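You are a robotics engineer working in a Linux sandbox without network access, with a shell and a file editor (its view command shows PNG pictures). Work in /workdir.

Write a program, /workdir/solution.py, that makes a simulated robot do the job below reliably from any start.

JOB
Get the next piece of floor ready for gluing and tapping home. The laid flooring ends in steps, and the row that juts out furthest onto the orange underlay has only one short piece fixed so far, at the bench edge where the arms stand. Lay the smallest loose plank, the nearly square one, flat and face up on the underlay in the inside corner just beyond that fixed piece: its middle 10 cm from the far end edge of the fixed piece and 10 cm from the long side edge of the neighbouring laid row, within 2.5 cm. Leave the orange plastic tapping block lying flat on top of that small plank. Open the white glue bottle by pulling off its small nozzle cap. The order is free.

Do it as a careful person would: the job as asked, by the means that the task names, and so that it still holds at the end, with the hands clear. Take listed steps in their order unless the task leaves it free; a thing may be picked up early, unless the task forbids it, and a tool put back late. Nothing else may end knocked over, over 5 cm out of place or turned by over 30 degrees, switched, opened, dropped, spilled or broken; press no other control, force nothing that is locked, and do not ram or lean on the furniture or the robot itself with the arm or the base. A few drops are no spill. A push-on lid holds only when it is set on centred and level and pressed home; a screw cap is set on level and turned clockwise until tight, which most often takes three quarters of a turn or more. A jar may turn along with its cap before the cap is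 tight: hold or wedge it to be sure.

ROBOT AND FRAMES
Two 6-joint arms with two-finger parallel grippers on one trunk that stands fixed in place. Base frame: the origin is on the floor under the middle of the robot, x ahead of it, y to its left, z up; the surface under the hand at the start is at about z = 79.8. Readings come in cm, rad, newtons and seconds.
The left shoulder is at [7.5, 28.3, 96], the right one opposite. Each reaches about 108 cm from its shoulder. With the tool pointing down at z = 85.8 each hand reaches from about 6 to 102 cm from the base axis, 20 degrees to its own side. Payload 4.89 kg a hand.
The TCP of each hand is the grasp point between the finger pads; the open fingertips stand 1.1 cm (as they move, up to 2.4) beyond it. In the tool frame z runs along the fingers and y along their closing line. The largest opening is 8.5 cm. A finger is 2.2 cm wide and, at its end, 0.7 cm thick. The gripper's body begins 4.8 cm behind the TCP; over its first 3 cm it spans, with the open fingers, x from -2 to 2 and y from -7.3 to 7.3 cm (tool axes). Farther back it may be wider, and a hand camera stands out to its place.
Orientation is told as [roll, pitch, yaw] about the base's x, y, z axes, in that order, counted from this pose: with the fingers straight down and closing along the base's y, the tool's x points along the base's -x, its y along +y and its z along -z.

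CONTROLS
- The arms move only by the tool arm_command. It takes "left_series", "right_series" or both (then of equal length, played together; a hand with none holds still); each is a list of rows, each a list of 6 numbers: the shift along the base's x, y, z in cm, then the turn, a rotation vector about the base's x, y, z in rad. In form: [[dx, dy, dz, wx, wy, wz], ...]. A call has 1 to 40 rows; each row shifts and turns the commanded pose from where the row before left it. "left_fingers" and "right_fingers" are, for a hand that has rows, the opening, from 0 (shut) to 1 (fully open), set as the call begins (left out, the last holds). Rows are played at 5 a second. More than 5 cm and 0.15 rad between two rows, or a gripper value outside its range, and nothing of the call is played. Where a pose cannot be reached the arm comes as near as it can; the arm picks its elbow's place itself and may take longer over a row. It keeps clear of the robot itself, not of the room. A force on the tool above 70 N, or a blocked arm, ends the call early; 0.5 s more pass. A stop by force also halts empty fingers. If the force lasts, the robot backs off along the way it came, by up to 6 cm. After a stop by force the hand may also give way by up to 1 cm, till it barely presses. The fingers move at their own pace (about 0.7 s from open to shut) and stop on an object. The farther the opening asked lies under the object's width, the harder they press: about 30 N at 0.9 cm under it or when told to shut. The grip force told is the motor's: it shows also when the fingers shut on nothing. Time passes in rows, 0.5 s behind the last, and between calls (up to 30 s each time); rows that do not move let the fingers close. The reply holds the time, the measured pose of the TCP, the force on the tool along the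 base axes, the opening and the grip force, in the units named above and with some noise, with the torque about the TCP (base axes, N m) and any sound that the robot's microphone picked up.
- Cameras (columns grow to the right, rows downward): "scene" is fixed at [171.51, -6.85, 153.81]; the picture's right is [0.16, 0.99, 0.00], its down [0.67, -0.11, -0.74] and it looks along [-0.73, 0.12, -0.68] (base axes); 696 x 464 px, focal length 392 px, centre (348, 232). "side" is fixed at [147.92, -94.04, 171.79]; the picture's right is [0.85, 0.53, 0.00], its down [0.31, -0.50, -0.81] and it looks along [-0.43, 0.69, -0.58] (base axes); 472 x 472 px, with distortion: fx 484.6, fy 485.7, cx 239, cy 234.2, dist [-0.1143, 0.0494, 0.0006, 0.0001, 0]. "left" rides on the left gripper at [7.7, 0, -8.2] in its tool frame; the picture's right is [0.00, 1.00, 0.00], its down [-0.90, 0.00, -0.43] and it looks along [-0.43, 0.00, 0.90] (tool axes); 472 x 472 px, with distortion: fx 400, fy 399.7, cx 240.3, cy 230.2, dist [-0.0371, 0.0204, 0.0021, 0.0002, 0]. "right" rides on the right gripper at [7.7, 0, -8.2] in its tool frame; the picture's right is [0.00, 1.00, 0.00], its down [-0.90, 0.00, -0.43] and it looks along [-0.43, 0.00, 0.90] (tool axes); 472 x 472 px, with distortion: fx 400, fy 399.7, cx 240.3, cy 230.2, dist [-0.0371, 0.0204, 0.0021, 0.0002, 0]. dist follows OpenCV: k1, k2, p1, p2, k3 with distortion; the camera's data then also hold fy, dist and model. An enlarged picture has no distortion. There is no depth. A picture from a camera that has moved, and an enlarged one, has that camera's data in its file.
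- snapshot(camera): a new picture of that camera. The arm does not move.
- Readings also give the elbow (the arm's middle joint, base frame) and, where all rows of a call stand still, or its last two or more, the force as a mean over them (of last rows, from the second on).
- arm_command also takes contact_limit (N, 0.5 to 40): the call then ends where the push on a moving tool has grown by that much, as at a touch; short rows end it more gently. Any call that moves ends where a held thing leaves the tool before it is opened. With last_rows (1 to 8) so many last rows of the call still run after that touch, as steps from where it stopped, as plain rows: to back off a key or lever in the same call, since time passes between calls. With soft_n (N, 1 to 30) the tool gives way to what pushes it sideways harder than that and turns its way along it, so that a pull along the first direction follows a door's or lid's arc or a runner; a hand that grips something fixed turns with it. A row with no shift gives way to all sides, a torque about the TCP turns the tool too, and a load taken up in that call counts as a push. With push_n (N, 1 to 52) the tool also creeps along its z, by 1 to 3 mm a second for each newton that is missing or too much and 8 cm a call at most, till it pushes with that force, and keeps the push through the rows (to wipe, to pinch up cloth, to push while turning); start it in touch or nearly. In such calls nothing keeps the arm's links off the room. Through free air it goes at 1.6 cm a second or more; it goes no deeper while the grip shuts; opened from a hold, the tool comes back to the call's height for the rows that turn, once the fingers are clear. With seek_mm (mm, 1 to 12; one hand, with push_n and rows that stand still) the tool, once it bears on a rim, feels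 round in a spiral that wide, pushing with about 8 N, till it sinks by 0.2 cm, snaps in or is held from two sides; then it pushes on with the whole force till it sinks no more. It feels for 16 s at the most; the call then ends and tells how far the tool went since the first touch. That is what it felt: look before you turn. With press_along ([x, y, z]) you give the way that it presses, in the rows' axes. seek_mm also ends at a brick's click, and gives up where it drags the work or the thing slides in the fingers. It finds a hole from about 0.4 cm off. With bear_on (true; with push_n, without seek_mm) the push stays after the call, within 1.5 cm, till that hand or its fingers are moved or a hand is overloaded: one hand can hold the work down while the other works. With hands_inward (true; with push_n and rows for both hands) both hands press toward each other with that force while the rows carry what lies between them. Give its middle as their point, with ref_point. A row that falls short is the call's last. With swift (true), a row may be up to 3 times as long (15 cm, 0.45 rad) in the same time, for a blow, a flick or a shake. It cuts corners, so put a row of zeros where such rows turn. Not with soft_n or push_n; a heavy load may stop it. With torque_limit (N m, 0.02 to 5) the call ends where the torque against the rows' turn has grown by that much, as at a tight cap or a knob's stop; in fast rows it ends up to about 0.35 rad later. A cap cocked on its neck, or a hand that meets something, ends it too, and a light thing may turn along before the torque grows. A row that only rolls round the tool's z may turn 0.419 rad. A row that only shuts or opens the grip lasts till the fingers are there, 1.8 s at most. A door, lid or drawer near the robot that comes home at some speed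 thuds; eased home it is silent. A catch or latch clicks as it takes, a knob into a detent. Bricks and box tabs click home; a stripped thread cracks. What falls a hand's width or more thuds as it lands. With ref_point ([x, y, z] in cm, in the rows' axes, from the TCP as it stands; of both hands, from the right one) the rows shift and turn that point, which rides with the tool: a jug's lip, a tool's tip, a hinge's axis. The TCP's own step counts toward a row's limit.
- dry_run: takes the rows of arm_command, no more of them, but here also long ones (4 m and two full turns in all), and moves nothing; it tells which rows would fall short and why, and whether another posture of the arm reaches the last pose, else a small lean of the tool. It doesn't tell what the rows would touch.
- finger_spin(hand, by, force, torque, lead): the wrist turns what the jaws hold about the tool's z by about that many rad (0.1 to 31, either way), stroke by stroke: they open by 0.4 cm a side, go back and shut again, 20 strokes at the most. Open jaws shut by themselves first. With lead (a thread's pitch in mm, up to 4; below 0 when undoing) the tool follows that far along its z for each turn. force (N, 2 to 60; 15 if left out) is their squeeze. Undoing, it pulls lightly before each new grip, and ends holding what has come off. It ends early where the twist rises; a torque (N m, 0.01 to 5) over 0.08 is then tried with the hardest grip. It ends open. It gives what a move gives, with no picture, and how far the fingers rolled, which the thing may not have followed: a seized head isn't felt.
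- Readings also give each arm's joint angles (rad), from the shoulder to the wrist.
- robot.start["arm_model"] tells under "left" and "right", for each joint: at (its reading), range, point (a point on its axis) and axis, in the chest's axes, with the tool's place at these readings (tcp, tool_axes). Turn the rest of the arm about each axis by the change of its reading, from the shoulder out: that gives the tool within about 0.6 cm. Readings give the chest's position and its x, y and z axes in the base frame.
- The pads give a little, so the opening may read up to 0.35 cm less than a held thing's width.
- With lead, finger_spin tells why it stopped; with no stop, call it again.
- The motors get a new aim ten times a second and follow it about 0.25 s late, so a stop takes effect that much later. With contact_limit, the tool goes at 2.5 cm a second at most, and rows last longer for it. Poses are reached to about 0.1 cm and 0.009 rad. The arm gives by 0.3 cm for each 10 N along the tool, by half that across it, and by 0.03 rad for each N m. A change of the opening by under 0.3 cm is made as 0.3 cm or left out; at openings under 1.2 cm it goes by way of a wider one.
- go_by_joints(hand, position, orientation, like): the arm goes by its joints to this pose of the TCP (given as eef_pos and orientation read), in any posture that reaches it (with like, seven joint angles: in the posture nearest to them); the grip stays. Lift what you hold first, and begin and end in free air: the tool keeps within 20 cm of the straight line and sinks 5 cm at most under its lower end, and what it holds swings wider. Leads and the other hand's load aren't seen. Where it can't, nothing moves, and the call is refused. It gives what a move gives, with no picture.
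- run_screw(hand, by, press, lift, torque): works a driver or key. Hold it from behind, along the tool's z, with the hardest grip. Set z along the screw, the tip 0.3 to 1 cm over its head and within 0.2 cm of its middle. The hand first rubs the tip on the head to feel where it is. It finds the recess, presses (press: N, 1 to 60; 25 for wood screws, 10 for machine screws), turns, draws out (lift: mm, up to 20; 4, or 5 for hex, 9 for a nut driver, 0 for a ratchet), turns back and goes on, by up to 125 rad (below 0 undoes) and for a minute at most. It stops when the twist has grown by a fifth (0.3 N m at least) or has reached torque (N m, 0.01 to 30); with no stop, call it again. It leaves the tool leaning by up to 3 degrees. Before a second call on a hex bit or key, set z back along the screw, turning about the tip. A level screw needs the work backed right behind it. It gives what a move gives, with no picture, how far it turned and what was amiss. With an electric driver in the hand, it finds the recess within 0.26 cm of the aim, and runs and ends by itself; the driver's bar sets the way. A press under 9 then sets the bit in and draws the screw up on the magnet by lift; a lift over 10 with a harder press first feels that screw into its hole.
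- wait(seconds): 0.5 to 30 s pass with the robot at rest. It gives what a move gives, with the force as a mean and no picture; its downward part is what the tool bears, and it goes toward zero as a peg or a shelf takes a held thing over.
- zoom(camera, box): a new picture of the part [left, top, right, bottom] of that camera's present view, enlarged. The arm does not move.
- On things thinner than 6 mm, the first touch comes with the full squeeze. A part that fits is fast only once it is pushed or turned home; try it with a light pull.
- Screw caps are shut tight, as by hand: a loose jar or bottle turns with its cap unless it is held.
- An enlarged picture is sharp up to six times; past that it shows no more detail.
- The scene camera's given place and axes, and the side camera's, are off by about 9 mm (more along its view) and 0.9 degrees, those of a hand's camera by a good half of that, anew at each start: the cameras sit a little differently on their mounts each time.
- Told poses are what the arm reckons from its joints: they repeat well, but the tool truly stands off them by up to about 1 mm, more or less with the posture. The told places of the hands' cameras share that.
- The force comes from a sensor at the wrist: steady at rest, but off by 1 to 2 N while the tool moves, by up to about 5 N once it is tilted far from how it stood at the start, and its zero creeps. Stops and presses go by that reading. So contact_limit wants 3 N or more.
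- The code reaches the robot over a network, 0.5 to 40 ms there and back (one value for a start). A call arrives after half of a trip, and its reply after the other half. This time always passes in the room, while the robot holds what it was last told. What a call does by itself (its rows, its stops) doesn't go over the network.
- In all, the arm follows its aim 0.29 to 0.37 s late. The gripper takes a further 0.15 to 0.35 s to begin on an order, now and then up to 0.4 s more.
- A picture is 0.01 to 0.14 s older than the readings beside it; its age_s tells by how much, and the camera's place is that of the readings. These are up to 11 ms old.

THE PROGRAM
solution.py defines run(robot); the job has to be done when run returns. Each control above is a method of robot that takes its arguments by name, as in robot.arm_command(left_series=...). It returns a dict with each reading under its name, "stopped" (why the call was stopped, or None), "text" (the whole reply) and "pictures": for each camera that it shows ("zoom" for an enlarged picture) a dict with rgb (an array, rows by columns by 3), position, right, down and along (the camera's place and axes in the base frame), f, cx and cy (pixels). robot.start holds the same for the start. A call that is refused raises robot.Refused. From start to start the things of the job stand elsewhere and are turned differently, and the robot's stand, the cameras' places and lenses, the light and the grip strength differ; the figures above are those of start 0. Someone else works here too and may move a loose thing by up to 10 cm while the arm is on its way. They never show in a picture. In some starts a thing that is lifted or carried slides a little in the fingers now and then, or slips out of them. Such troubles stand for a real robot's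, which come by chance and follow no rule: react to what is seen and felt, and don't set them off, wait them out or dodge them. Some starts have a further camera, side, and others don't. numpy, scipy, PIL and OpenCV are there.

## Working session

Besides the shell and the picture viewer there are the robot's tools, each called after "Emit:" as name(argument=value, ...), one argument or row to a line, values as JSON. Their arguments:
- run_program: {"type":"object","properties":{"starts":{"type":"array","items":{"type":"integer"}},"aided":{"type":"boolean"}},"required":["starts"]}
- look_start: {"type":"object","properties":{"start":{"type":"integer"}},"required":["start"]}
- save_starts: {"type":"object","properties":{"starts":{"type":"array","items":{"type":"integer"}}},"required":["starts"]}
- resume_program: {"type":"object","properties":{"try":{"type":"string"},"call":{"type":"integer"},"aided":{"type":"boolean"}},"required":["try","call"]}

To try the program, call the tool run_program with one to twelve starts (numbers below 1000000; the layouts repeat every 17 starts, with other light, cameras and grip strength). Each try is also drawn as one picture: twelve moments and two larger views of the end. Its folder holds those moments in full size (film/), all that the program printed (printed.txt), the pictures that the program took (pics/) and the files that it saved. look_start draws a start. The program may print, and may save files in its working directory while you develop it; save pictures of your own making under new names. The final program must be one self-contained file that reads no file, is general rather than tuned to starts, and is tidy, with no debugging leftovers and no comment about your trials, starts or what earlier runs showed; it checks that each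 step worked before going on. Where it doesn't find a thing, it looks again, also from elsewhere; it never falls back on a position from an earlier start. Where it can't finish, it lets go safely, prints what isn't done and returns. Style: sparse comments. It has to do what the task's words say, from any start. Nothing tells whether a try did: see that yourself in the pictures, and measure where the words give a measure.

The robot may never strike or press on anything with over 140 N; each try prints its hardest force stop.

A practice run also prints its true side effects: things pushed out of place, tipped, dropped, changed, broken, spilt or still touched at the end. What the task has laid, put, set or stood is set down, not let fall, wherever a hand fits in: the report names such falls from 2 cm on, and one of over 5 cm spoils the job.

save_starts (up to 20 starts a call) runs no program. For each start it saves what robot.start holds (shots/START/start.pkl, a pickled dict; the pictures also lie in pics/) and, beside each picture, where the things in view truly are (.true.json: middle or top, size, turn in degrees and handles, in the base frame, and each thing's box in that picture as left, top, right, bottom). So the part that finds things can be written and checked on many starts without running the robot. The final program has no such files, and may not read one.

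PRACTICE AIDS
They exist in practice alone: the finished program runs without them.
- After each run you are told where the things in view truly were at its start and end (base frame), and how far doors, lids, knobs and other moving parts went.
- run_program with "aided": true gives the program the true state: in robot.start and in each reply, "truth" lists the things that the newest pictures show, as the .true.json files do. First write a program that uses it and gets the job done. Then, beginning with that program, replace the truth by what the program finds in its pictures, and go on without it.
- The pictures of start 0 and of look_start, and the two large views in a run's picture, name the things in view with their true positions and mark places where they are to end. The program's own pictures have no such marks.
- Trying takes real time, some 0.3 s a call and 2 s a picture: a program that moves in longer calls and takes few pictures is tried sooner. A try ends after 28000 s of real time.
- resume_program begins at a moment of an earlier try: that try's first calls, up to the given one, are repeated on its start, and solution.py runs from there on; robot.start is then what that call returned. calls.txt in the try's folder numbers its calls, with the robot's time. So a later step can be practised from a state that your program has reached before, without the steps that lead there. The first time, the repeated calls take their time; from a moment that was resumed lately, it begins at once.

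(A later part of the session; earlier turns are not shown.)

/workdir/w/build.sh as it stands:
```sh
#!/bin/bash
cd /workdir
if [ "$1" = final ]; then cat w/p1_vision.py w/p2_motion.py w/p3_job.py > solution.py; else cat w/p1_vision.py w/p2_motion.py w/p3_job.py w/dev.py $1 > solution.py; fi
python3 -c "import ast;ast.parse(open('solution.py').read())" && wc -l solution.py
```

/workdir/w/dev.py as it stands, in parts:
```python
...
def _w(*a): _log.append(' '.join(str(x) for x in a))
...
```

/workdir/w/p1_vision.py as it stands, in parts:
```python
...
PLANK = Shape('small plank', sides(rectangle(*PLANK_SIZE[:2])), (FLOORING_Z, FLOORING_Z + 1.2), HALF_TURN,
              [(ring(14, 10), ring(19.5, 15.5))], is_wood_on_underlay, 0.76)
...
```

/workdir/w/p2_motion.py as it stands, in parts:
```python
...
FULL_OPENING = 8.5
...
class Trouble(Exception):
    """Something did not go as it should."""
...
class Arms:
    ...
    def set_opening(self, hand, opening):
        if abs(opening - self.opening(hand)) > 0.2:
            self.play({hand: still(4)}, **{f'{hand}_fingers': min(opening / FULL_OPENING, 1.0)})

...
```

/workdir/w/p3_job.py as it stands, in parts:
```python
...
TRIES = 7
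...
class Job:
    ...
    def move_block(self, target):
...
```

```bash
cd /workdir; cat w/p3_job.py; cat w/dev.py
```

```text
# ---------------------------------------------------------------- the job

GOAL, BLOCK_ASIDE = (10.0, 10.0), (-6.0, -18.0)  # from the inside corner
PINCH_OPENING, PINCH_FORCE, PINCH_SPAN = 5.9, 20.0, 17.6
# For each hand: where along the plank it meets the end, its pitch, and its TCP's height over its lowest point.
PINCH = {'left': (9.3, 0.245, 2.12), 'right': (-8.95, -0.035, 1.92)}
FINGER_ROOM = 1.5
LOW_LIFT, HIGH_LIFT, BLOCK_LIFT = 2.3, 7.0, 3.2
# Half sizes of the plank with its tongue, and of the fingers at its ends.
PLANK_AREA = [(7.75, 6.5)]
PINCHED_AREA = PLANK_AREA + [(11.0, 4.5)]
# Ways to hold the bottle (along it, roll, pitch) and the cap (pitch); the later ones reach farther.
BOTTLE_HOLDS = [(-5.0, 0.0, -0.17), (-7.0, 0.15, -0.3), (-8.5, 0.28, -0.42)]
CAP_PITCHES = (0.21, 0.0, -0.2)
CAP_WIDTH, CAP_PULL, CAP_LOOK_Z = 1.6, 4.5, 89.0
TRIES = 7

Step = namedtuple('Step', 'name is_done do')


def outline_points(length, width, place):
    return placed(subdivide(sides(rectangle(length, width)), 0.7)[0][:, 0], place)


def clearance(route, area, obstacles):
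    """The least gap between the obstacles' points and an area that is moved along a route of places."""
    places = np.concatenate([np.linspace(start, end, 16) for start, end in zip(route, route[1:])])
    return min((abs(relative(obstacles, place))[:, None] - area).max(axis=2).min() for place in places)


def plan_route(start, goal, obstacles):
    """The pinched plank's best route over one waypoint, and its clearance."""
    routes = [np.array([start, start + (goal - start) * (u, v, 0.5), goal])
              for u in np.linspace(0, 1, 13) for v in np.linspace(0, 1, 9)]

    def merit(route):
        length = sum(map(distance_between, route, route[1:]))
        return min(clearance(route, PINCHED_AREA, obstacles), 2.5) - 0.02 * length

    best = max(routes, key=merit)
    return best, clearance(best, PINCHED_AREA, obstacles)


class Job:
    def __init__(self, robot):
        self.arms = Arms(robot)
        self.eyes = Eyes(self.arms)
        self.corner = None
        self.cap_pulled = False

    def from_corner(self, point):
        if self.corner is None:
            self.corner = self.eyes.locate('left', STEP)
        return np.r_[placed(point, self.corner)[:2], self.corner[2]]

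    def check_grip(self, hand, width, name):
        if abs(self.arms.opening(hand) - width) > 0.45 or not self.arms.grips(hand):
            raise Trouble(f'the {name} is not held')

    # The plank is wider than a hand opens. Pinched end to end between both hands, it is lifted
    # over the fixed piece; once it is past that, fingertips on its face slide it into place.

    def find_plank(self):
        goal = self.from_corner(GOAL)
        place = self.eyes.locate('left', PLANK)
        place[2] = goal[2] + wrap(place[2] - goal[2], np.pi)
        return place

    def plank_is_laid(self):
        place, goal = self.find_plank(), self.from_corner(GOAL)
        return distance_between(place, goal) < 1.5 and abs(place[2] - goal[2]) < 0.12

    def lay_plank(self):
        along, across = relative(self.eyes.places[PLANK.name], self.corner)
        if along < PLANK_SIZE[0] / 2 and across > ROW_WIDTH + PLANK_SIZE[1] / 2:
            self.carry_plank(*self.clear_route())
            self.find_plank()
        self.slide_plank()

    def block_points(self):
        return outline_points(*BLOCK_SIZE[:2], self.eyes.last_seen('right', BLOCK))

    def move_block_aside(self):
        self.eyes.locate('right', BLOCK)
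        self.move_block(self.from_corner(BLOCK_ASIDE))
        self.find_plank()

    def clear_route(self):
        """The route and the lift for the plank; the block is moved if it is in the way."""
        goal = self.from_corner(np.add(GOAL, (FINGER_ROOM, 0)))
        bottle = outline_points(BOTTLE_LENGTH, 2 * BOTTLE_RADIUS, self.eyes.last_seen('left', BOTTLE))
        route, gap = plan_route(self.eyes.places[PLANK.name], goal, np.r_[bottle, self.block_points()])
        if gap < 1.2 and clearance(route, PINCHED_AREA, self.block_points()) < 2.5:
            self.move_block_aside()
            route, gap = plan_route(self.eyes.places[PLANK.name], goal, bottle)
        return route, LOW_LIFT if gap > 0.5 else HIGH_LIFT

    def pinch_plank(self, place):
        arms = self.arms
        down = {hand: pose_at(place, along + 1.2 * np.sign(along), UNDERLAY_Z + height, pitch=pitch)
                for hand, (along, pitch, height) in PINCH.items()}
        arms.park('right')
        for hand in HANDS:
            arms.set_opening(hand, PINCH_OPENING)
        arms.go({'left': at_height(down['left'], HOVER_Z)})
        arms.go({'right': at_height(down['right'], HOVER_Z + 4) - (0, 22, 0, 0, 0, 0)})
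        arms.go({'right': at_height(down['right'], HOVER_Z)})
        arms.go({hand: at_height(pose, pose[2] + 5.2) for hand, pose in down.items()}, BRISK)
        arms.lower(HANDS)
        if arms.pose('right')[2] > down['right'][2] + 0.8:
            raise Trouble('the fingers did not get down beside the plank')
        arms.shift(HANDS, 0.35 * UP)
        if not arms.spread(-2.4, contact_limit=8):
            raise Trouble('the plank is not between the hands')
        arms.play({hand: still(6) for hand in HANDS}, push_n=PINCH_FORCE, hands_inward=True)
        self.check_pinch()

    def check_pinch(self):
        if self.arms.squeeze() < 8 or abs(np.linalg.norm(self.arms.span()) - PINCH_SPAN) > 1.2:
            raise Trouble('the plank is not held')

    def carry_plank(self, route, lift):
        arms = self.arms
        self.pinch_plank(route[0])
        arms.shift(HANDS, lift * UP, 2 * GENTLE)
        self.check_pinch()
        for start, end in zip(route, route[1:]):
            legs = int(distance_between(start, end) / 6) + 1
            change = (end - start) / legs
            for _ in range(legs):
                rows = steady_rows(np.r_[change[:2], 0], SLOW, change[2])
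                arms.play({hand: rows for hand in HANDS}, ref_point=(arms.span() / 2).tolist())
                self.eyes.places[PLANK.name] = self.eyes.places[PLANK.name] + change
                self.check_pinch()
        arms.let_go()

    def slide_plank(self):
        arms, goal = self.arms, self.from_corner(GOAL)
        if clearance([self.eyes.places[PLANK.name], goal], PLANK_AREA, self.block_points()) < 0.5:
            self.move_block_aside()
        place = self.eyes.places[PLANK.name]
        arms.park('right')
        arms.set_opening('left', PINCH_OPENING)
        arms.go({'left': pose_at(place, 0, HOVER_Z)})
        arms.go({'left': pose_at(place, 0, HOVER_Z - 5)}, BRISK)
        arms.lower(['left'])
        if not -0.5 < arms.pose('left')[2] - fingertip(PINCH_OPENING) - FLOORING_Z < 2:
            raise Trouble('the plank is not under the fingers')
        change = goal - place
        arms.play({'left': np.r_[still(5), steady_rows(np.r_[change[:2], 0], GENTLE, change[2])]}, push_n=8)
        self.eyes.places[PLANK.name] = goal
        arms.rise('left')

    # The block is taken across its width by the right hand.

    def block_is_on_plank(self):
        plank = self.eyes.last_seen('left', PLANK)
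        corners = placed(rectangle(*BLOCK_SIZE[:2]), self.eyes.locate('right', BLOCK))
        return bool((abs(relative(corners, plank)) < np.array(PLANK_SIZE[:2]) / 2 + 0.2).all())

    def put_block_on_plank(self):
        self.move_block(self.eyes.places[PLANK.name])

    def move_block(self, target):
        arms, place = self.arms, self.eyes.places[BLOCK.name]
        over = pose_at(np.r_[place[:2], wrap(place[2], np.pi)], 0, HOVER_Z)
        arms.go({'right': over})
        arms.go({'right': at_height(over, HOVER_Z - 6)}, BRISK)
        arms.lower(['right'])
        ground = arms.pose('right')[2] - FINGER_TIP
        if ground > FLOORING_Z + 0.8:
            raise Trouble('the fingers did not get down beside the block')
        arms.shift(['right'], 1.2 * UP)
        arms.set_opening('right', 0)
        self.check_grip('right', BLOCK_SIZE[1], BLOCK.name)
        try:
            arms.shift(['right'], (FLOORING_Z + BLOCK_LIFT - ground) * UP, 2 * GENTLE)
            self.check_grip('right', BLOCK_SIZE[1], BLOCK.name)
            arms.go({'right': pose_at(np.r_[target[:2], wrap(target[2], np.pi)], 0, arms.pose('right')[2])}, SLOW)
            self.check_grip('right', BLOCK_SIZE[1], BLOCK.name)
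        finally:
            self.eyes.places[BLOCK.name] = arms.pose('right')[[0, 1, 5]]
        arms.let_go()

    # The right hand holds the bottle where it lies, while the left one pulls the cap off.

    def cap_is_off(self):
        return self.cap_pulled and not self.look_at_cap(self.go_over_cap())[1]

    def go_over_cap(self):
        place = self.eyes.locate('left', BOTTLE)
        for pitch in CAP_PITCHES:
            over = pose_at(place, CAP_MIDDLE, CAP_LOOK_Z, pitch=pitch)
            if self.arms.reaches('left', over, pose_at(place, CAP_MIDDLE + CAP_PULL + 0.5, BOTTLE_Z + 5, pitch=pitch)):
                self.arms.go({'left': over})
                return place
        raise Trouble('the cap is out of reach')

    def look_at_cap(self, place):
        """The bottle's place by a look from over its neck, and whether the cap is on."""
        view = self.eyes.view('left')
        fit = refine(view, BOTTLE, place, BOTTLE_Z, (14, 8, 4))
        if fit.score < 0.85:
            raise Trouble('the bottle is not where it was seen')
        return fit.place, support(view, *bottle_outline(view, fit.place, CAP_PROFILE)) > 0.4

    def hold_bottle(self, place):
        arms = self.arms
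        holds = [pose_at(place, along, BOTTLE_Z + 0.25, roll, pitch) for along, roll, pitch in BOTTLE_HOLDS]
        hold = next((pose for pose in holds if arms.reaches('right', at_height(pose, HOVER_Z), pose)), None)
        if hold is None:
            raise Trouble('the bottle is out of reach')
        backward = np.r_[-tool_axes(hold)[:, 2], 0, 0, 0]
        arms.go({'right': hold + 10.5 * backward})
        arms.go({'right': hold + 5 * backward}, BRISK)
        if arms.shift(['right'], -5 * backward[:3], GENTLE, contact_limit=TOUCH):
            raise Trouble('the fingers did not get down beside the bottle')
        arms.set_opening('right', 2 * BOTTLE_RADIUS - 0.8)
        self.check_grip('right', 2 * BOTTLE_RADIUS, BOTTLE.name)

    def pull_cap(self):
        arms = self.arms
        place = self.go_over_cap()
        self.hold_bottle(place)
        place = self.look_at_cap(place)[0]
        pitch = arms.pose('left')[4]
        arms.set_opening('left', CAP_WIDTH + 2.6)
        arms.go({'left': pose_at(place, CAP_MIDDLE + 0.2 + 1.3 * np.sin(pitch), BOTTLE_Z + 4.8, pitch=pitch)}, SLOW)
        if arms.lower(['left'], 3.5):
            raise Trouble('the fingers did not get down beside the cap')
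        arms.set_opening('left', 0)
        self.check_grip('left', CAP_WIDTH, 'cap')
        self.cap_pulled = True
        arms.shift(['left'], CAP_PULL * heading(place[2]), GENTLE)
        self.check_grip('left', CAP_WIDTH, 'cap')
        arms.set_opening('right', FULL_OPENING)
        arms.let_go()

    def work_through(self, steps, confirmed):
        """Works till looks confirm every step; any work may undo a step, so all are then checked anew."""
        tries = Counter()
        while pending := [step for step in steps if step not in confirmed and tries[step] < TRIES]:
            step = pending[0]
            try:
                if step.is_done():
                    confirmed.add(step)
                    continue
                confirmed.clear()
                step.do()
            except Trouble as trouble:
                print(f'Trying to {step.name}: {trouble}.')
            tries[step] += 1
            self.arms.let_go()


def run(robot):
    job = Job(robot)
    steps = [Step('lay the small plank in the corner', job.plank_is_laid, job.lay_plank),
             Step('leave the block on the plank', job.block_is_on_plank, job.put_block_on_plank),
             Step('pull the cap off the glue bottle', job.cap_is_off, job.pull_cap)]
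    confirmed = set()
    try:
        job.arms.let_go()
        job.eyes.survey([PLANK, BLOCK, BOTTLE, STEP])
        job.work_through(steps, confirmed)
        job.arms.park('right')
        job.arms.park('left')
    except Trouble as trouble:
        print(f'Stopping: {trouble}.')
        job.arms.let_go()
    missing = [step.name for step in steps if step not in confirmed]
    print('Not done: ' + '; '.join(missing) + '.' if missing else 'Done.')


# dev logging
import traceback
_run = run
_log = []
def _w(*a): _log.append(' '.join(str(x) for x in a))
np.set_printoptions(precision=2, suppress=True, linewidth=200)

class _Spy:
    def __init__(s, r): s.r = r; s.start = r.start; s.n = 0; s.T = {}; s.t = 0; s.Refused = r.Refused; s.note(r.start)
    def note(s, out):
        for t in out.get('truth') or []:
            if t['name'] in ('short plank', 'tapping block', 'floor glue bottle', 'nozzle cap'):
                v = np.r_[t['centre'], t['yaw'], t['tilt']]
                o = s.T.get(t['name'])
                if o is None or np.linalg.norm(v[:3] - o[:3]) > 0.25 or abs(wrap(v[3] - o[3], 360)) > 2 or abs(v[4]-o[4])>1:
                    _w('   TRUTH', t['name'], v); s.T[t['name']] = v
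    def __getattr__(s, name):
        def f(**k):
            out = getattr(s.r, name)(**k); s.n += 1
            if name == 'arm_command':
                hs = [h for h in ('left', 'right') if h + '_series' in k]
                o = {a: b for a, b in k.items() if not a.endswith('series') and a != 'ref_point'}
                _w(s.n, 't', out['t'], o or '', *[f"{h[0].upper()} {np.array(out[h+'_eef_pos'])} {np.array(out[h+'_orientation'])} F{np.array(out[h+'_ft_force'])} Tz{out[h+'_wrist_torque'][2]} o{out[h+'_opening']}/{out[h+'_finger_force']}" for h in hs],
                   ('STOP ' + out['stopped'][:90]) if out['stopped'] else '', *[l for l in out['text'].split('\n') if l.startswith('heard')])
            elif name == 'dry_run':
                if 'every row is in reach' not in out['text']: _w(s.n, name, out['text'][:300])
            else: _w(s.n, name, k)
            s.note(out)
            return out
        return f

def _trace(cls, name):
    g = getattr(cls, name)
    def f(self, *a, **k):
        try: out = g(self, *a, **k)
        except Trouble as e: _w('  >', name, 'TROUBLE', e); raise
        _w('  >', name, *[x.name if isinstance(x, Shape) else x for x in a if isinstance(x, (Shape, str))], '' if out is None else str(out).replace('\n', ''))
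        return out
    setattr(cls, name, f)
_trace(Eyes, 'locate')
_best = Eyes.best
def _b(self, view, shape, centre, radius):
    out = _best(self, view, shape, centre, radius)
    if radius < 20 or out.score > 0.7: _w('  > best', shape.name, out.place, round(float(out.score), 2))
    return out
Eyes.best = _b
for _n in [n for n in vars(Job) if not n.startswith(('_', 'check', 'from_corner', 'block_points', 'find_plank')) and callable(getattr(Job, n)) and not isinstance(vars(Job)[n], staticmethod)]: _trace(Job, _n)
_cal = calibrate_mount
def calibrate_mount(*a):
    out = _cal(*a); _w('  > mount', out); return out

def run(robot):
    try: _run(_Spy(robot))
    except Exception: _w(traceback.format_exc()); print(traceback.format_exc()[-600:])
    finally: open('log.txt', 'w').write('\n'.join(_log))

_refine = refine
def refine(view, shape, place, z, reaches=(7, 4, 3)):
    out = _refine(view, shape, place, z, reaches)
    if reaches[0] > 7: _w('  > neck fit', out.place, round(float(out.score), 2))
    return out
```

View /workdir/start0/pics/000_scene.png

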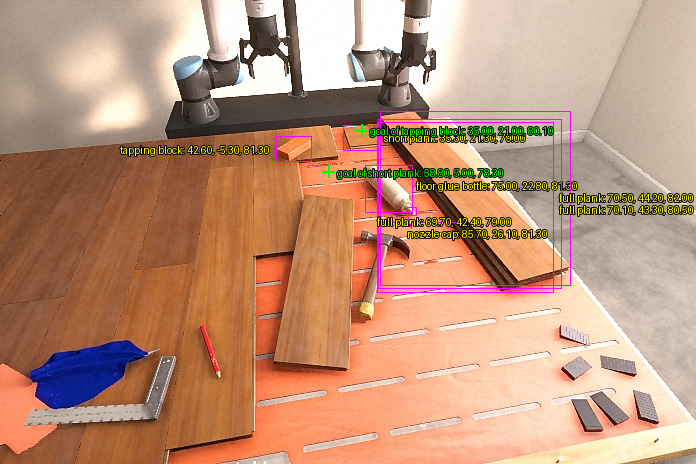

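```bash
cd /workdir; cat w/lg.sh w/tr.sh w/t_drag.py; ls runs | tail -20; ls runs/013_start15; cat runs/013_start15/printed.txt; grep -c . runs/013_start15/log.txt
```

```text
#!/bin/bash
# lg.sh dir pattern before after
grep -m${5:-1} -B$3 -A$4 -E "$2" runs/$1/log.txt | sed -E 's/STOP stopped in row ([0-9]+) \((left|right) hand\).*/STOP\1\2/; s/ +/ /g; s/\[ /[/g' | cut -c1-190
#!/bin/bash
# condensed log: truth changes outside of carrying, troubles
for d in "$@"; do echo "== $d"; grep -nE "TROUBLE|Traceback|Error|dry_run" $d/log.txt | cut -c1-200; done

def _run(robot):
    job = Job(robot); arms = job.arms
    arms.go({'left': np.array([58.8, 4.9, 92, 0, 0, 0])})
    for opening, push, d in ((6.0, 6, (2, 2)), (6.0, 12, (-2, -2)), (0, 6, (2, 2)), (0, 15, (-2, -2))):
        c = robot.T['short plank']
        arms.set_opening('left', opening)
        arms.go({'left': np.array([c[0], c[1], 84, 0, 0, 0])})
        arms.lower(['left'], 4)
        arms.play({'left': np.r_[still(4), steady_rows(np.r_[d, 0], GENTLE)]}, push_n=push)
        arms.shift({'left': 2 * UP})
010_start11
010_start12
010_start2
010_start3
010_start4
010_start5
010_start6
010_start7
010_start8
010_start9
011_start0
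012_start0
013_start10
013_start13
013_start14
013_start15
013_start16
013_start18
013_start2
013_start9
calls.txt
film
film.png
log.txt
pics
printed.txt
solution.py
Trying to leave the block on the plank: a move was cut short: stopped in row 14 (right hand): the held thing left the tool; the commanded pose is now the measured one.
Trying to leave the block on the plank: the tapping block is not held.
Trying to leave the block on the plank: a move was cut short: stopped in row 7 (right hand): the held thing left the tool; the commanded pose is now the measured one.
Done.
256
```

```bash
cd /workdir; python3 - <<'E'
p='w/p3_job.py'; s=open(p).read()
s=s.replace("TRIES = 7","TRIES = 10")
s=s.replace("""step not in confirmed and tries[step] < TRIES]:""","""step not in confirmed and tries[step] <= TRIES]:""")
s=s.replace("""                confirmed.clear()
                step.do()
""","""                if tries[step] < TRIES:
                    confirmed.clear()
                    step.do()
""")
open(p,'w').write(s)
E
w/build.sh
```

```text
926 solution.py
```

Emit:
run_program(
  starts=[34,35,36,37,38,39,40,41,42,43,44,45],
  aided=true,
)

```text
start 34: the program ran to its end; ended at 245 s after 137 calls; force stops 0; side effects: none; picture: runs/014_start34/film.png
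truly, at the start (base frame, cm): short plank middle [35.3, 21.2, 79.0], turned 180.0 degrees; next row top [94.8, 4.0, 78.3], turned -90.0 degrees; tapping block middle [42.6, -5.3, 81.3], turned -137.0 degrees; floor glue bottle middle [75.0, 22.8, 81.3], turned -73.0 degrees; full plank middle [70.5, 44.2, 82.0], turned -82.0 degrees; full plank middle [70.1, 43.3, 80.5], turned -83.0 degrees; full plank middle [69.7, 42.4, 79.0], turned -84.0 degrees
truly, at the end (base frame, cm): short plank middle [59.4, 4.8, 79.0], turned 179.0 degrees; next row top [94.8, 4.0, 78.3], turned -90.0 degrees; tapping block middle [59.6, 4.9, 81.3], turned -91.0 degrees; floor glue bottle middle [75.1, 22.7, 81.3], turned -73.0 degrees; full plank middle [70.5, 44.2, 82.0], turned -82.0 degrees; full plank middle [70.1, 43.3, 80.5], turned -83.0 degrees; full plank middle [69.7, 42.4, 79.0], turned -84.0 degrees
Trying to leave the block on the plank: the fingers did not get down beside the block.
Done.

start 35: the program ran to its end; ended at 224 s after 116 calls; force stops 0; side effects: none; picture: runs/014_start35/film.png
truly, at the start (base frame, cm): short plank middle [35.3, 16.2, 79.0], turned 180.0 degrees; next row top [94.8, -1.0, 78.3], turned -90.0 degrees; tapping block middle [45.6, -15.6, 81.3], turned -119.0 degrees; floor glue bottle middle [75.0, 17.8, 81.3], turned -73.0 degrees; full plank middle [70.5, 39.2, 82.0], turned -82.0 degrees; full plank middle [70.1, 38.3, 80.5], turned -83.0 degrees; full plank middle [69.7, 37.4, 79.0], turned -84.0 degrees; nozzle cap middle [85.7, 21.1, 81.3], turned -73.0 degrees
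truly, at the end (base frame, cm): short plank middle [58.9, -0.4, 79.0], turned 179.0 degrees; next row top [94.8, -1.0, 78.3], turned -90.0 degrees; tapping block middle [58.6, -0.4, 81.3], turned -90.0 degrees; floor glue bottle middle [75.1, 17.7, 81.3], turned -73.0 degrees; full plank middle [70.5, 39.2, 82.0], turned -82.0 degrees; full plank middle [70.1, 38.3, 80.5], turned -83.0 degrees; full plank middle [69.7, 37.4, 79.0], turned -84.0 degrees
Done.

start 36: the program ran to its end; ended at 261 s after 133 calls; force stops 0; side effects: none; picture: runs/014_start36/film.png
truly, at the start (base frame, cm): short plank middle [30.3, 21.2, 79.0], turned 180.0 degrees; next row top [89.8, 4.0, 78.3], turned -90.0 degrees; tapping block middle [35.1, -0.1, 81.3], turned -178.0 degrees; floor glue bottle middle [70.0, 22.8, 81.3], turned -73.0 degrees; full plank middle [65.5, 44.2, 82.0], turned -82.0 degrees; full plank middle [65.1, 43.3, 80.5], turned -83.0 degrees; full plank middle [64.7, 42.4, 79.0], turned -84.0 degrees; nozzle cap middle [80.7, 26.1, 81.3], turned -73.0 degrees
truly, at the end (base frame, cm): short plank middle [54.0, 4.6, 79.0], turned 179.0 degrees; next row top [89.8, 4.0, 78.3], turned -90.0 degrees; tapping block middle [53.6, 4.5, 81.3], turned -91.0 degrees; floor glue bottle middle [70.1, 22.8, 81.3], turned -73.0 degrees; full plank middle [65.5, 44.2, 82.0], turned -82.0 degrees; full plank middle [65.1, 43.3, 80.5], turned -83.0 degrees; full plank middle [64.7, 42.4, 79.0], turned -84.0 degrees
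Done.

start 37: the program ran to its end; ended at 289 s after 148 calls; force stops 0; side effects: none; picture: runs/014_start37/film.png
truly, at the start (base frame, cm): short plank middle [30.3, 21.2, 79.0], turned 180.0 degrees; next row top [89.8, 4.0, 78.3], turned -90.0 degrees; tapping block middle [33.3, 3.1, 81.3], turned 172.0 degrees; floor glue bottle middle [70.0, 22.8, 81.3], turned -73.0 degrees; full plank middle [65.5, 44.2, 82.0], turned -82.0 degrees; full plank middle [65.1, 43.3, 80.5], turned -83.0 degrees; full plank middle [64.7, 42.4, 79.0], turned -84.0 degrees; cut plank middle [96.0, -2.2, 80.0], turned -102.0 degrees; nozzle cap middle [80.7, 26.1, 81.3], turned -73.0 degrees; claw hammer middle [100.9, 11.2, 79.7], turned 155.0 degrees
truly, at the end (base frame, cm): short plank middle [53.8, 5.4, 79.0], turned -179.0 degrees; next row top [89.8, 4.0, 78.3], turned -90.0 degrees; tapping block middle [53.7, 5.4, 81.3], turned 91.0 degrees; floor glue bottle middle [70.1, 22.6, 81.3], turned -73.0 degrees; full plank middle [65.5, 44.2, 82.0], turned -82.0 degrees; full plank middle [65.1, 43.3, 80.5], turned -83.0 degrees; full plank middle [64.7, 42.4, 79.0], turned -84.0 degrees
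Trying to lay the small plank in the corner: the fingers did not get down beside the block.
Done.

start 38: the program ran to its end; ended at 221 s after 115 calls; force stops 0; side effects: none; picture: runs/014_start38/film.png
truly, at the start (base frame, cm): short plank middle [30.3, 16.2, 79.0], turned 180.0 degrees; next row top [89.8, -1.0, 78.3], turned -90.0 degrees; tapping block middle [31.0, -14.3, 81.3], turned -135.0 degrees; floor glue bottle middle [70.0, 17.8, 81.3], turned -73.0 degrees; full plank middle [65.5, 39.2, 82.0], turned -82.0 degrees; full plank middle [65.1, 38.3, 80.5], turned -83.0 degrees; full plank middle [64.7, 37.4, 79.0], turned -84.0 degrees; nozzle cap middle [80.7, 21.1, 81.3], turned -73.0 degrees
truly, at the end (base frame, cm): short plank middle [53.9, -0.3, 79.0], turned 179.0 degrees; next row top [89.8, -1.0, 78.3], turned -90.0 degrees; tapping block middle [53.8, -0.2, 81.3], turned -90.0 degrees; floor glue bottle middle [70.1, 17.8, 81.3], turned -73.0 degrees; full plank middle [65.5, 39.2, 82.0], turned -82.0 degrees; full plank middle [65.1, 38.3, 80.5], turned -83.0 degrees; full plank middle [64.7, 37.4, 79.0], turned -84.0 degrees
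Done.

start 39: the program ran to its end; ended at 299 s after 157 calls; force stops 0; side effects: none; picture: runs/014_start39/film.png
truly, at the start (base frame, cm): short plank middle [30.3, 16.2, 79.0], turned 180.0 degrees; next row top [89.8, -1.0, 78.3], turned -90.0 degrees; tapping block middle [44.3, -40.9, 81.3], turned 3.0 degrees; floor glue bottle middle [70.0, 17.8, 81.3], turned -73.0 degrees; full plank middle [65.5, 39.2, 82.0], turned -82.0 degrees; full plank middle [65.1, 38.3, 80.5], turned -83.0 degrees; full plank middle [64.7, 37.4, 79.0], turned -84.0 degrees; nozzle cap middle [80.7, 21.1, 81.3], turned -73.0 degrees
truly, at the end (base frame, cm): short plank middle [53.9, -0.4, 79.0], turned 179.0 degrees; next row top [89.8, -1.0, 78.3], turned -90.0 degrees; tapping block middle [53.9, -0.4, 81.3], turned 89.0 degrees; floor glue bottle middle [70.0, 17.8, 81.3], turned -73.0 degrees; full plank middle [65.5, 39.2, 82.0], turned -82.0 degrees; full plank middle [65.1, 38.3, 80.5], turned -83.0 degrees; full plank middle [64.7, 37.4, 79.0], turned -84.0 degrees
Trying to leave the block on the plank: a move was cut short: stopped in row 17 (right hand): the held thing left the tool; the commanded pose is now the measured one.
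Trying to leave the block on the plank: a move was cut short: stopped in row 7 (right hand): the held thing left the tool; the commanded pose is now the measured one.
Done.

start 40: the program ran to its end; ended at 216 s after 115 calls; force stops 0; side effects: none; picture: runs/014_start40/film.png
truly, at the start (base frame, cm): short plank middle [30.3, 21.2, 79.0], turned 180.0 degrees; next row top [89.8, 4.0, 78.3], turned -90.0 degrees; tapping block middle [35.9, -27.3, 81.3], turned -38.0 degrees; floor glue bottle middle [70.0, 22.8, 81.3], turned -73.0 degrees; full plank middle [65.5, 44.2, 82.0], turned -82.0 degrees; full plank middle [65.1, 43.3, 80.5], turned -83.0 degrees; full plank middle [64.7, 42.4, 79.0], turned -84.0 degrees; nozzle cap middle [80.7, 26.1, 81.3], turned -73.0 degrees
truly, at the end (base frame, cm): short plank middle [53.9, 5.3, 79.0], turned -179.0 degrees; next row top [89.8, 4.0, 78.3], turned -90.0 degrees; tapping block middle [53.7, 5.4, 81.3], turned -89.0 degrees; floor glue bottle middle [70.1, 22.7, 81.3], turned -73.0 degrees; full plank middle [65.5, 44.2, 82.0], turned -82.0 degrees; full plank middle [65.1, 43.3, 80.5], turned -83.0 degrees; full plank middle [64.7, 42.4, 79.0], turned -84.0 degrees
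Done.

start 41: the program ran to its end; ended at 262 s after 136 calls; force stops 0; side effects: none; picture: runs/014_start41/film.png
truly, at the start (base frame, cm): short plank middle [30.3, 21.2, 79.0], turned 180.0 degrees; next row top [89.8, 4.0, 78.3], turned -90.0 degrees; tapping block middle [27.6, -16.8, 81.3], turned -148.0 degrees; floor glue bottle middle [70.0, 22.8, 81.3], turned -73.0 degrees; full plank middle [65.5, 44.2, 82.0], turned -82.0 degrees; full plank middle [65.1, 43.3, 80.5], turned -83.0 degrees; full plank middle [64.7, 42.4, 79.0], turned -84.0 degrees; nozzle cap middle [80.7, 26.1, 81.3], turned -73.0 degrees
truly, at the end (base frame, cm): short plank middle [54.0, 4.5, 79.0], turned 179.0 degrees; next row top [89.8, 4.0, 78.3], turned -90.0 degrees; tapping block middle [53.7, 4.5, 81.3], turned -91.0 degrees; floor glue bottle middle [70.0, 22.8, 81.3], turned -73.0 degrees; full plank middle [65.5, 44.2, 82.0], turned -82.0 degrees; full plank middle [65.1, 43.3, 80.5], turned -83.0 degrees; full plank middle [64.7, 42.4, 79.0], turned -84.0 degrees
Trying to leave the block on the plank: a move was cut short: stopped in row 7 (right hand): the held thing left the tool; the commanded pose is now the measured one.
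Done.

start 42: the program ran to its end; ended at 249 s after 131 calls; force stops 0; side effects: none; picture: runs/014_start42/film.png
truly, at the start (base frame, cm): short plank middle [30.3, 11.2, 79.0], turned 180.0 degrees; next row top [89.8, -6.0, 78.3], turned -90.0 degrees; tapping block middle [46.1, -50.3, 81.3], turned 157.0 degrees; floor glue bottle middle [70.0, 12.8, 81.3], turned -73.0 degrees; full plank middle [65.5, 34.2, 82.0], turned -82.0 degrees; full plank middle [65.1, 33.3, 80.5], turned -83.0 degrees; full plank middle [64.7, 32.4, 79.0], turned -84.0 degrees; nozzle cap middle [80.7, 16.1, 81.3], turned -73.0 degrees
truly, at the end (base frame, cm): short plank middle [54.0, -4.8, 79.0], turned -179.0 degrees; next row top [89.8, -6.0, 78.3], turned -90.0 degrees; tapping block middle [53.7, -4.9, 81.3], turned 91.0 degrees; floor glue bottle middle [70.1, 12.7, 81.3], turned -73.0 degrees; full plank middle [65.5, 34.2, 82.0], turned -82.0 degrees; full plank middle [65.1, 33.3, 80.5], turned -83.0 degrees; full plank middle [64.7, 32.4, 79.0], turned -84.0 degrees
Trying to leave the block on the plank: the fingers did not get down beside the block.
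Done.

start 43: the program ran to its end; ended at 228 s after 117 calls; force stops 0; side effects: none; picture: runs/014_start43/film.png
truly, at the start (base frame, cm): short plank middle [35.3, 21.3, 79.0], turned 180.0 degrees; next row top [94.8, 4.0, 78.3], turned -90.0 degrees; tapping block middle [34.5, -38.3, 81.3], turned 166.0 degrees; floor glue bottle middle [75.0, 22.8, 81.3], turned -73.0 degrees; full plank middle [70.5, 44.2, 82.0], turned -82.0 degrees; full plank middle [70.1, 43.3, 80.5], turned -83.0 degrees; full plank middle [69.7, 42.4, 79.0], turned -83.0 degrees; nozzle cap middle [85.7, 26.1, 81.3], turned -73.0 degrees
truly, at the end (base frame, cm): short plank middle [58.9, 4.6, 79.0], turned 179.0 degrees; next row top [94.8, 4.0, 78.3], turned -90.0 degrees; tapping block middle [58.4, 4.4, 81.3], turned 89.0 degrees; floor glue bottle middle [75.1, 22.7, 81.3], turned -73.0 degrees; full plank middle [70.5, 44.2, 82.0], turned -82.0 degrees; full plank middle [70.1, 43.3, 80.5], turned -83.0 degrees; full plank middle [69.7, 42.4, 79.0], turned -83.0 degrees
Done.

start 44: the program ran to its end; ended at 231 s after 117 calls; force stops 0; side effects: none; picture: runs/014_start44/film.png
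truly, at the start (base frame, cm): short plank middle [35.3, 16.2, 79.0], turned 180.0 degrees; next row top [94.8, -1.0, 78.3], turned -90.0 degrees; tapping block middle [49.6, -21.5, 81.3], turned 111.0 degrees; floor glue bottle middle [75.0, 17.8, 81.3], turned -73.0 degrees; full plank middle [70.5, 39.2, 82.0], turned -82.0 degrees; full plank middle [70.1, 38.3, 80.5], turned -83.0 degrees; full plank middle [69.7, 37.4, 79.0], turned -84.0 degrees; nozzle cap middle [85.7, 21.1, 81.3], turned -73.0 degrees
truly, at the end (base frame, cm): short plank middle [58.8, 0.3, 79.0], turned -179.0 degrees; next row top [94.8, -1.0, 78.3], turned -90.0 degrees; tapping block middle [58.7, 0.2, 81.3], turned 91.0 degrees; floor glue bottle middle [75.0, 17.8, 81.3], turned -73.0 degrees; full plank middle [70.5, 39.2, 82.0], turned -82.0 degrees; full plank middle [70.1, 38.3, 80.5], turned -83.0 degrees; full plank middle [69.7, 37.4, 79.0], turned -84.0 degrees
Done.

start 45: the program ran to its end; ended at 227 s after 115 calls; force stops 0; side effects: none; picture: runs/014_start45/film.png
truly, at the start (base frame, cm): short plank middle [30.3, 21.2, 79.0], turned 180.0 degrees; next row top [89.8, 4.0, 78.3], turned -90.0 degrees; tapping block middle [33.6, -6.5, 81.3], turned 150.0 degrees; floor glue bottle middle [70.0, 22.8, 81.3], turned -73.0 degrees; full plank middle [65.5, 44.2, 82.0], turned -82.0 degrees; full plank middle [65.1, 43.3, 80.5], turned -83.0 degrees; full plank middle [64.7, 42.4, 79.0], turned -84.0 degrees; nozzle cap middle [80.7, 26.1, 81.3], turned -73.0 degrees
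truly, at the end (base frame, cm): short plank middle [54.0, 4.5, 79.0], turned 179.0 degrees; next row top [89.8, 4.0, 78.3], turned -90.0 degrees; tapping block middle [53.9, 4.1, 81.3], turned 90.0 degrees; floor glue bottle middle [70.1, 22.5, 81.3], turned -73.0 degrees; full plank middle [65.5, 44.2, 82.0], turned -82.0 degrees; full plank middle [65.1, 43.3, 80.5], turned -83.0 degrees; full plank middle [64.7, 42.4, 79.0], turned -84.0 degrees
Done.
```

```bash
cd /workdir; for k in 34 35 36 37 38 39 40 41 42 43 44 45; do echo "$k: $(grep 'TRUTH nozzle' runs/014_start$k/log.txt | head -1) -> $(grep 'TRUTH nozzle' runs/014_start$k/log.txt | tail -1) | $(grep 'TRUTH floor' runs/014_start$k/log.txt | tail -1)"; done; grep -h "mount" runs/014_*/log.txt | awk '{print $NF}' | sort | head -5; grep -h "best" runs/014_*/log.txt | awk '{print $3,$4,$NF}' | sort | uniq -c | awk '{print $2,$3,$4,"x"$1}' | tr '\n' ';'
```

```text
34:    TRUTH nozzle cap [ 85.7  26.1  81.3 -73.   90. ] ->    TRUTH nozzle cap [ 89.9  27.3  79.  -74.   95. ] |    TRUTH floor glue bottle [ 75.   22.8  81.3 -73.   90. ]
35:    TRUTH nozzle cap [ 85.7  21.1  81.3 -73.   90. ] ->    TRUTH nozzle cap [ 90.   22.1  79.  -74.   95. ] |    TRUTH floor glue bottle [ 75.   17.8  81.3 -73.   90. ]
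36:    TRUTH nozzle cap [ 80.7  26.1  81.3 -73.   90. ] ->    TRUTH nozzle cap [ 84.6  26.8  79.  -82.   95. ] |    TRUTH floor glue bottle [ 70.   22.8  81.3 -73.   90. ]
37:    TRUTH nozzle cap [ 80.7  26.1  81.3 -73.   90. ] ->    TRUTH nozzle cap [ 84.5  26.7  79.  -76.   95. ] |    TRUTH floor glue bottle [ 70.   22.8  81.3 -73.   90. ]
38:    TRUTH nozzle cap [ 80.7  21.1  81.3 -73.   90. ] ->    TRUTH nozzle cap [ 85.   22.3  79.  -73.   95. ] |    TRUTH floor glue bottle [ 70.   17.8  81.3 -73.   90. ]
39:    TRUTH nozzle cap [ 80.7  21.1  81.3 -73.   90. ] ->    TRUTH nozzle cap [ 84.7  21.8  79.  -80.   95. ] |    TRUTH floor glue bottle [ 70.   17.8  81.3 -73.   90. ]
40:    TRUTH nozzle cap [ 80.7  26.1  81.3 -73.   90. ] ->    TRUTH nozzle cap [ 85.   27.2  79.  -74.   95. ] |    TRUTH floor glue bottle [ 70.   22.8  81.3 -73.   90. ]
41:    TRUTH nozzle cap [ 80.7  26.1  81.3 -73.   90. ] ->    TRUTH nozzle cap [ 84.7  27.3  79.  -73.   95. ] |    TRUTH floor glue bottle [ 70.   22.8  81.3 -73.   90. ]
42:    TRUTH nozzle cap [ 80.7  16.1  81.3 -73.   90. ] ->    TRUTH nozzle cap [ 84.6  17.   79.  -76.   95. ] |    TRUTH floor glue bottle [ 70.   12.8  81.3 -73.   90. ]
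43:    TRUTH nozzle cap [ 85.7  26.1  81.3 -73.   90. ] ->    TRUTH nozzle cap [ 89.7  27.1  79.  -74.   95. ] |    TRUTH floor glue bottle [ 75.   22.8  81.3 -73.   90. ]
44:    TRUTH nozzle cap [ 85.7  21.1  81.3 -73.   90. ] ->    TRUTH nozzle cap [ 89.9  22.1  79.  -75.   95. ] |    TRUTH floor glue bottle [ 75.   17.8  81.3 -73.   90. ]
45:    TRUTH nozzle cap [ 80.7  26.1  81.3 -73.   90. ] ->    TRUTH nozzle cap [ 84.3  26.4  79.  -75.   95. ] |    TRUTH floor glue bottle [ 70.1  22.5  81.3 -73.   90. ]
np.float64(0.9423076923076923))
np.float64(0.9537037037037037))
np.float64(0.9629629629629629))
np.float64(0.9629629629629629))
np.float64(0.9629629629629629))
glue bottle 0.74 x1;glue bottle 0.76 x1;glue bottle 0.78 x1;glue bottle 0.91 x1;glue bottle 0.95 x1;glue bottle 0.96 x1;glue bottle 0.97 x3;glue bottle 0.98 x2;glue bottle 0.99 x8;glue bottle 1.0 x22;inside corner 0.8 x1;inside corner 0.84 x2;inside corner 0.86 x1;inside corner 0.89 x1;inside corner 0.9 x1;inside corner 0.91 x2;inside corner 0.92 x2;inside corner 0.95 x3;inside corner 0.96 x1;inside corner 0.97 x16;inside corner 0.98 x10;small plank 0.7 x1;small plank 0.71 x2;small plank 0.72 x3;small plank 0.75 x1;small plank 0.77 x1;small plank 0.84 x2;small plank 0.86 x12;small plank 0.87 x3;small plank 0.88 x7;small plank 0.9 x1;small plank 0.91 x3;small plank 0.92 x2;small plank 0.93 x9;small plank 0.94 x32;small plank 0.95 x15;small plank 0.96 x1;tapping block 0.73 x1;tapping block 0.74 x1;tapping block 0.76 x1;tapping block 0.77 x2;tapping block 0.8 x2;tapping block 0.81 x3;tapping block 0.82 x1;tapping block 0.84 x2;tapping block 0.85 x1;tapping block 0.86 x1;tapping block 0.89 x2;tapping block 0.94 x3;tapping block 0.96 x1;tapping block 0.97 x3;tapping block 0.98 x2;tapping block 0.99 x10;tapping block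 1.0 x52;
```

View /workdir/runs/014_start37/film.png

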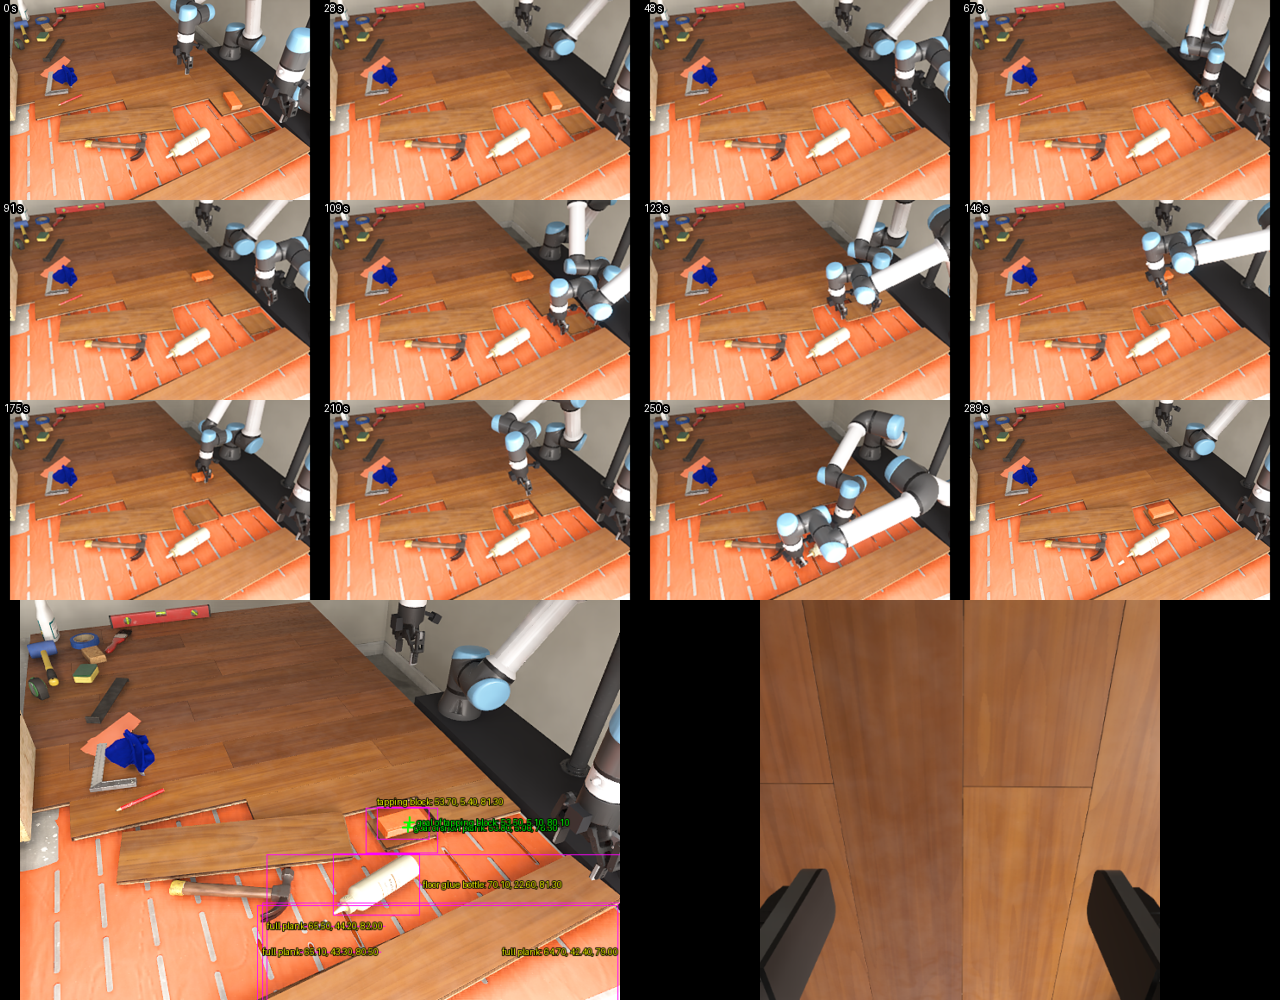

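```bash
cd /workdir; cat > w/t_drop.py <<'E'

_drops = [0]
_rng = [None]
_mb = Job.put_block_on_plank
def _put(self):
    if _rng[0] is None: _rng[0] = np.random.default_rng(int(abs(self.arms.robot.start['right_eef_pos'][0] * 1000 + self.corner[0] * 997)))
    if _drops[0] >= 3: return _mb(self)
    _drops[0] += 1
    r = _rng[0]
    a = r.uniform(np.radians(170), np.radians(280)); d = r.uniform(4, 11)
    target = self.eyes.places[PLANK.name] + (d * np.cos(a), d * np.sin(a), r.uniform(-0.4, 0.4))
    lg = self.arms.let_go
    def drop():
        self.arms.set_opening('right', FULL_OPENING)
        _w('   DROP', target - self.eyes.places[PLANK.name])
    self.arms.let_go = drop
    try: self.move_block(target)
    finally: del self.arms.let_go
    raise Trouble('test drop')
Job.put_block_on_plank = _put
E
w/build.sh w/t_drop.py
```

```text
946 solution.py
```

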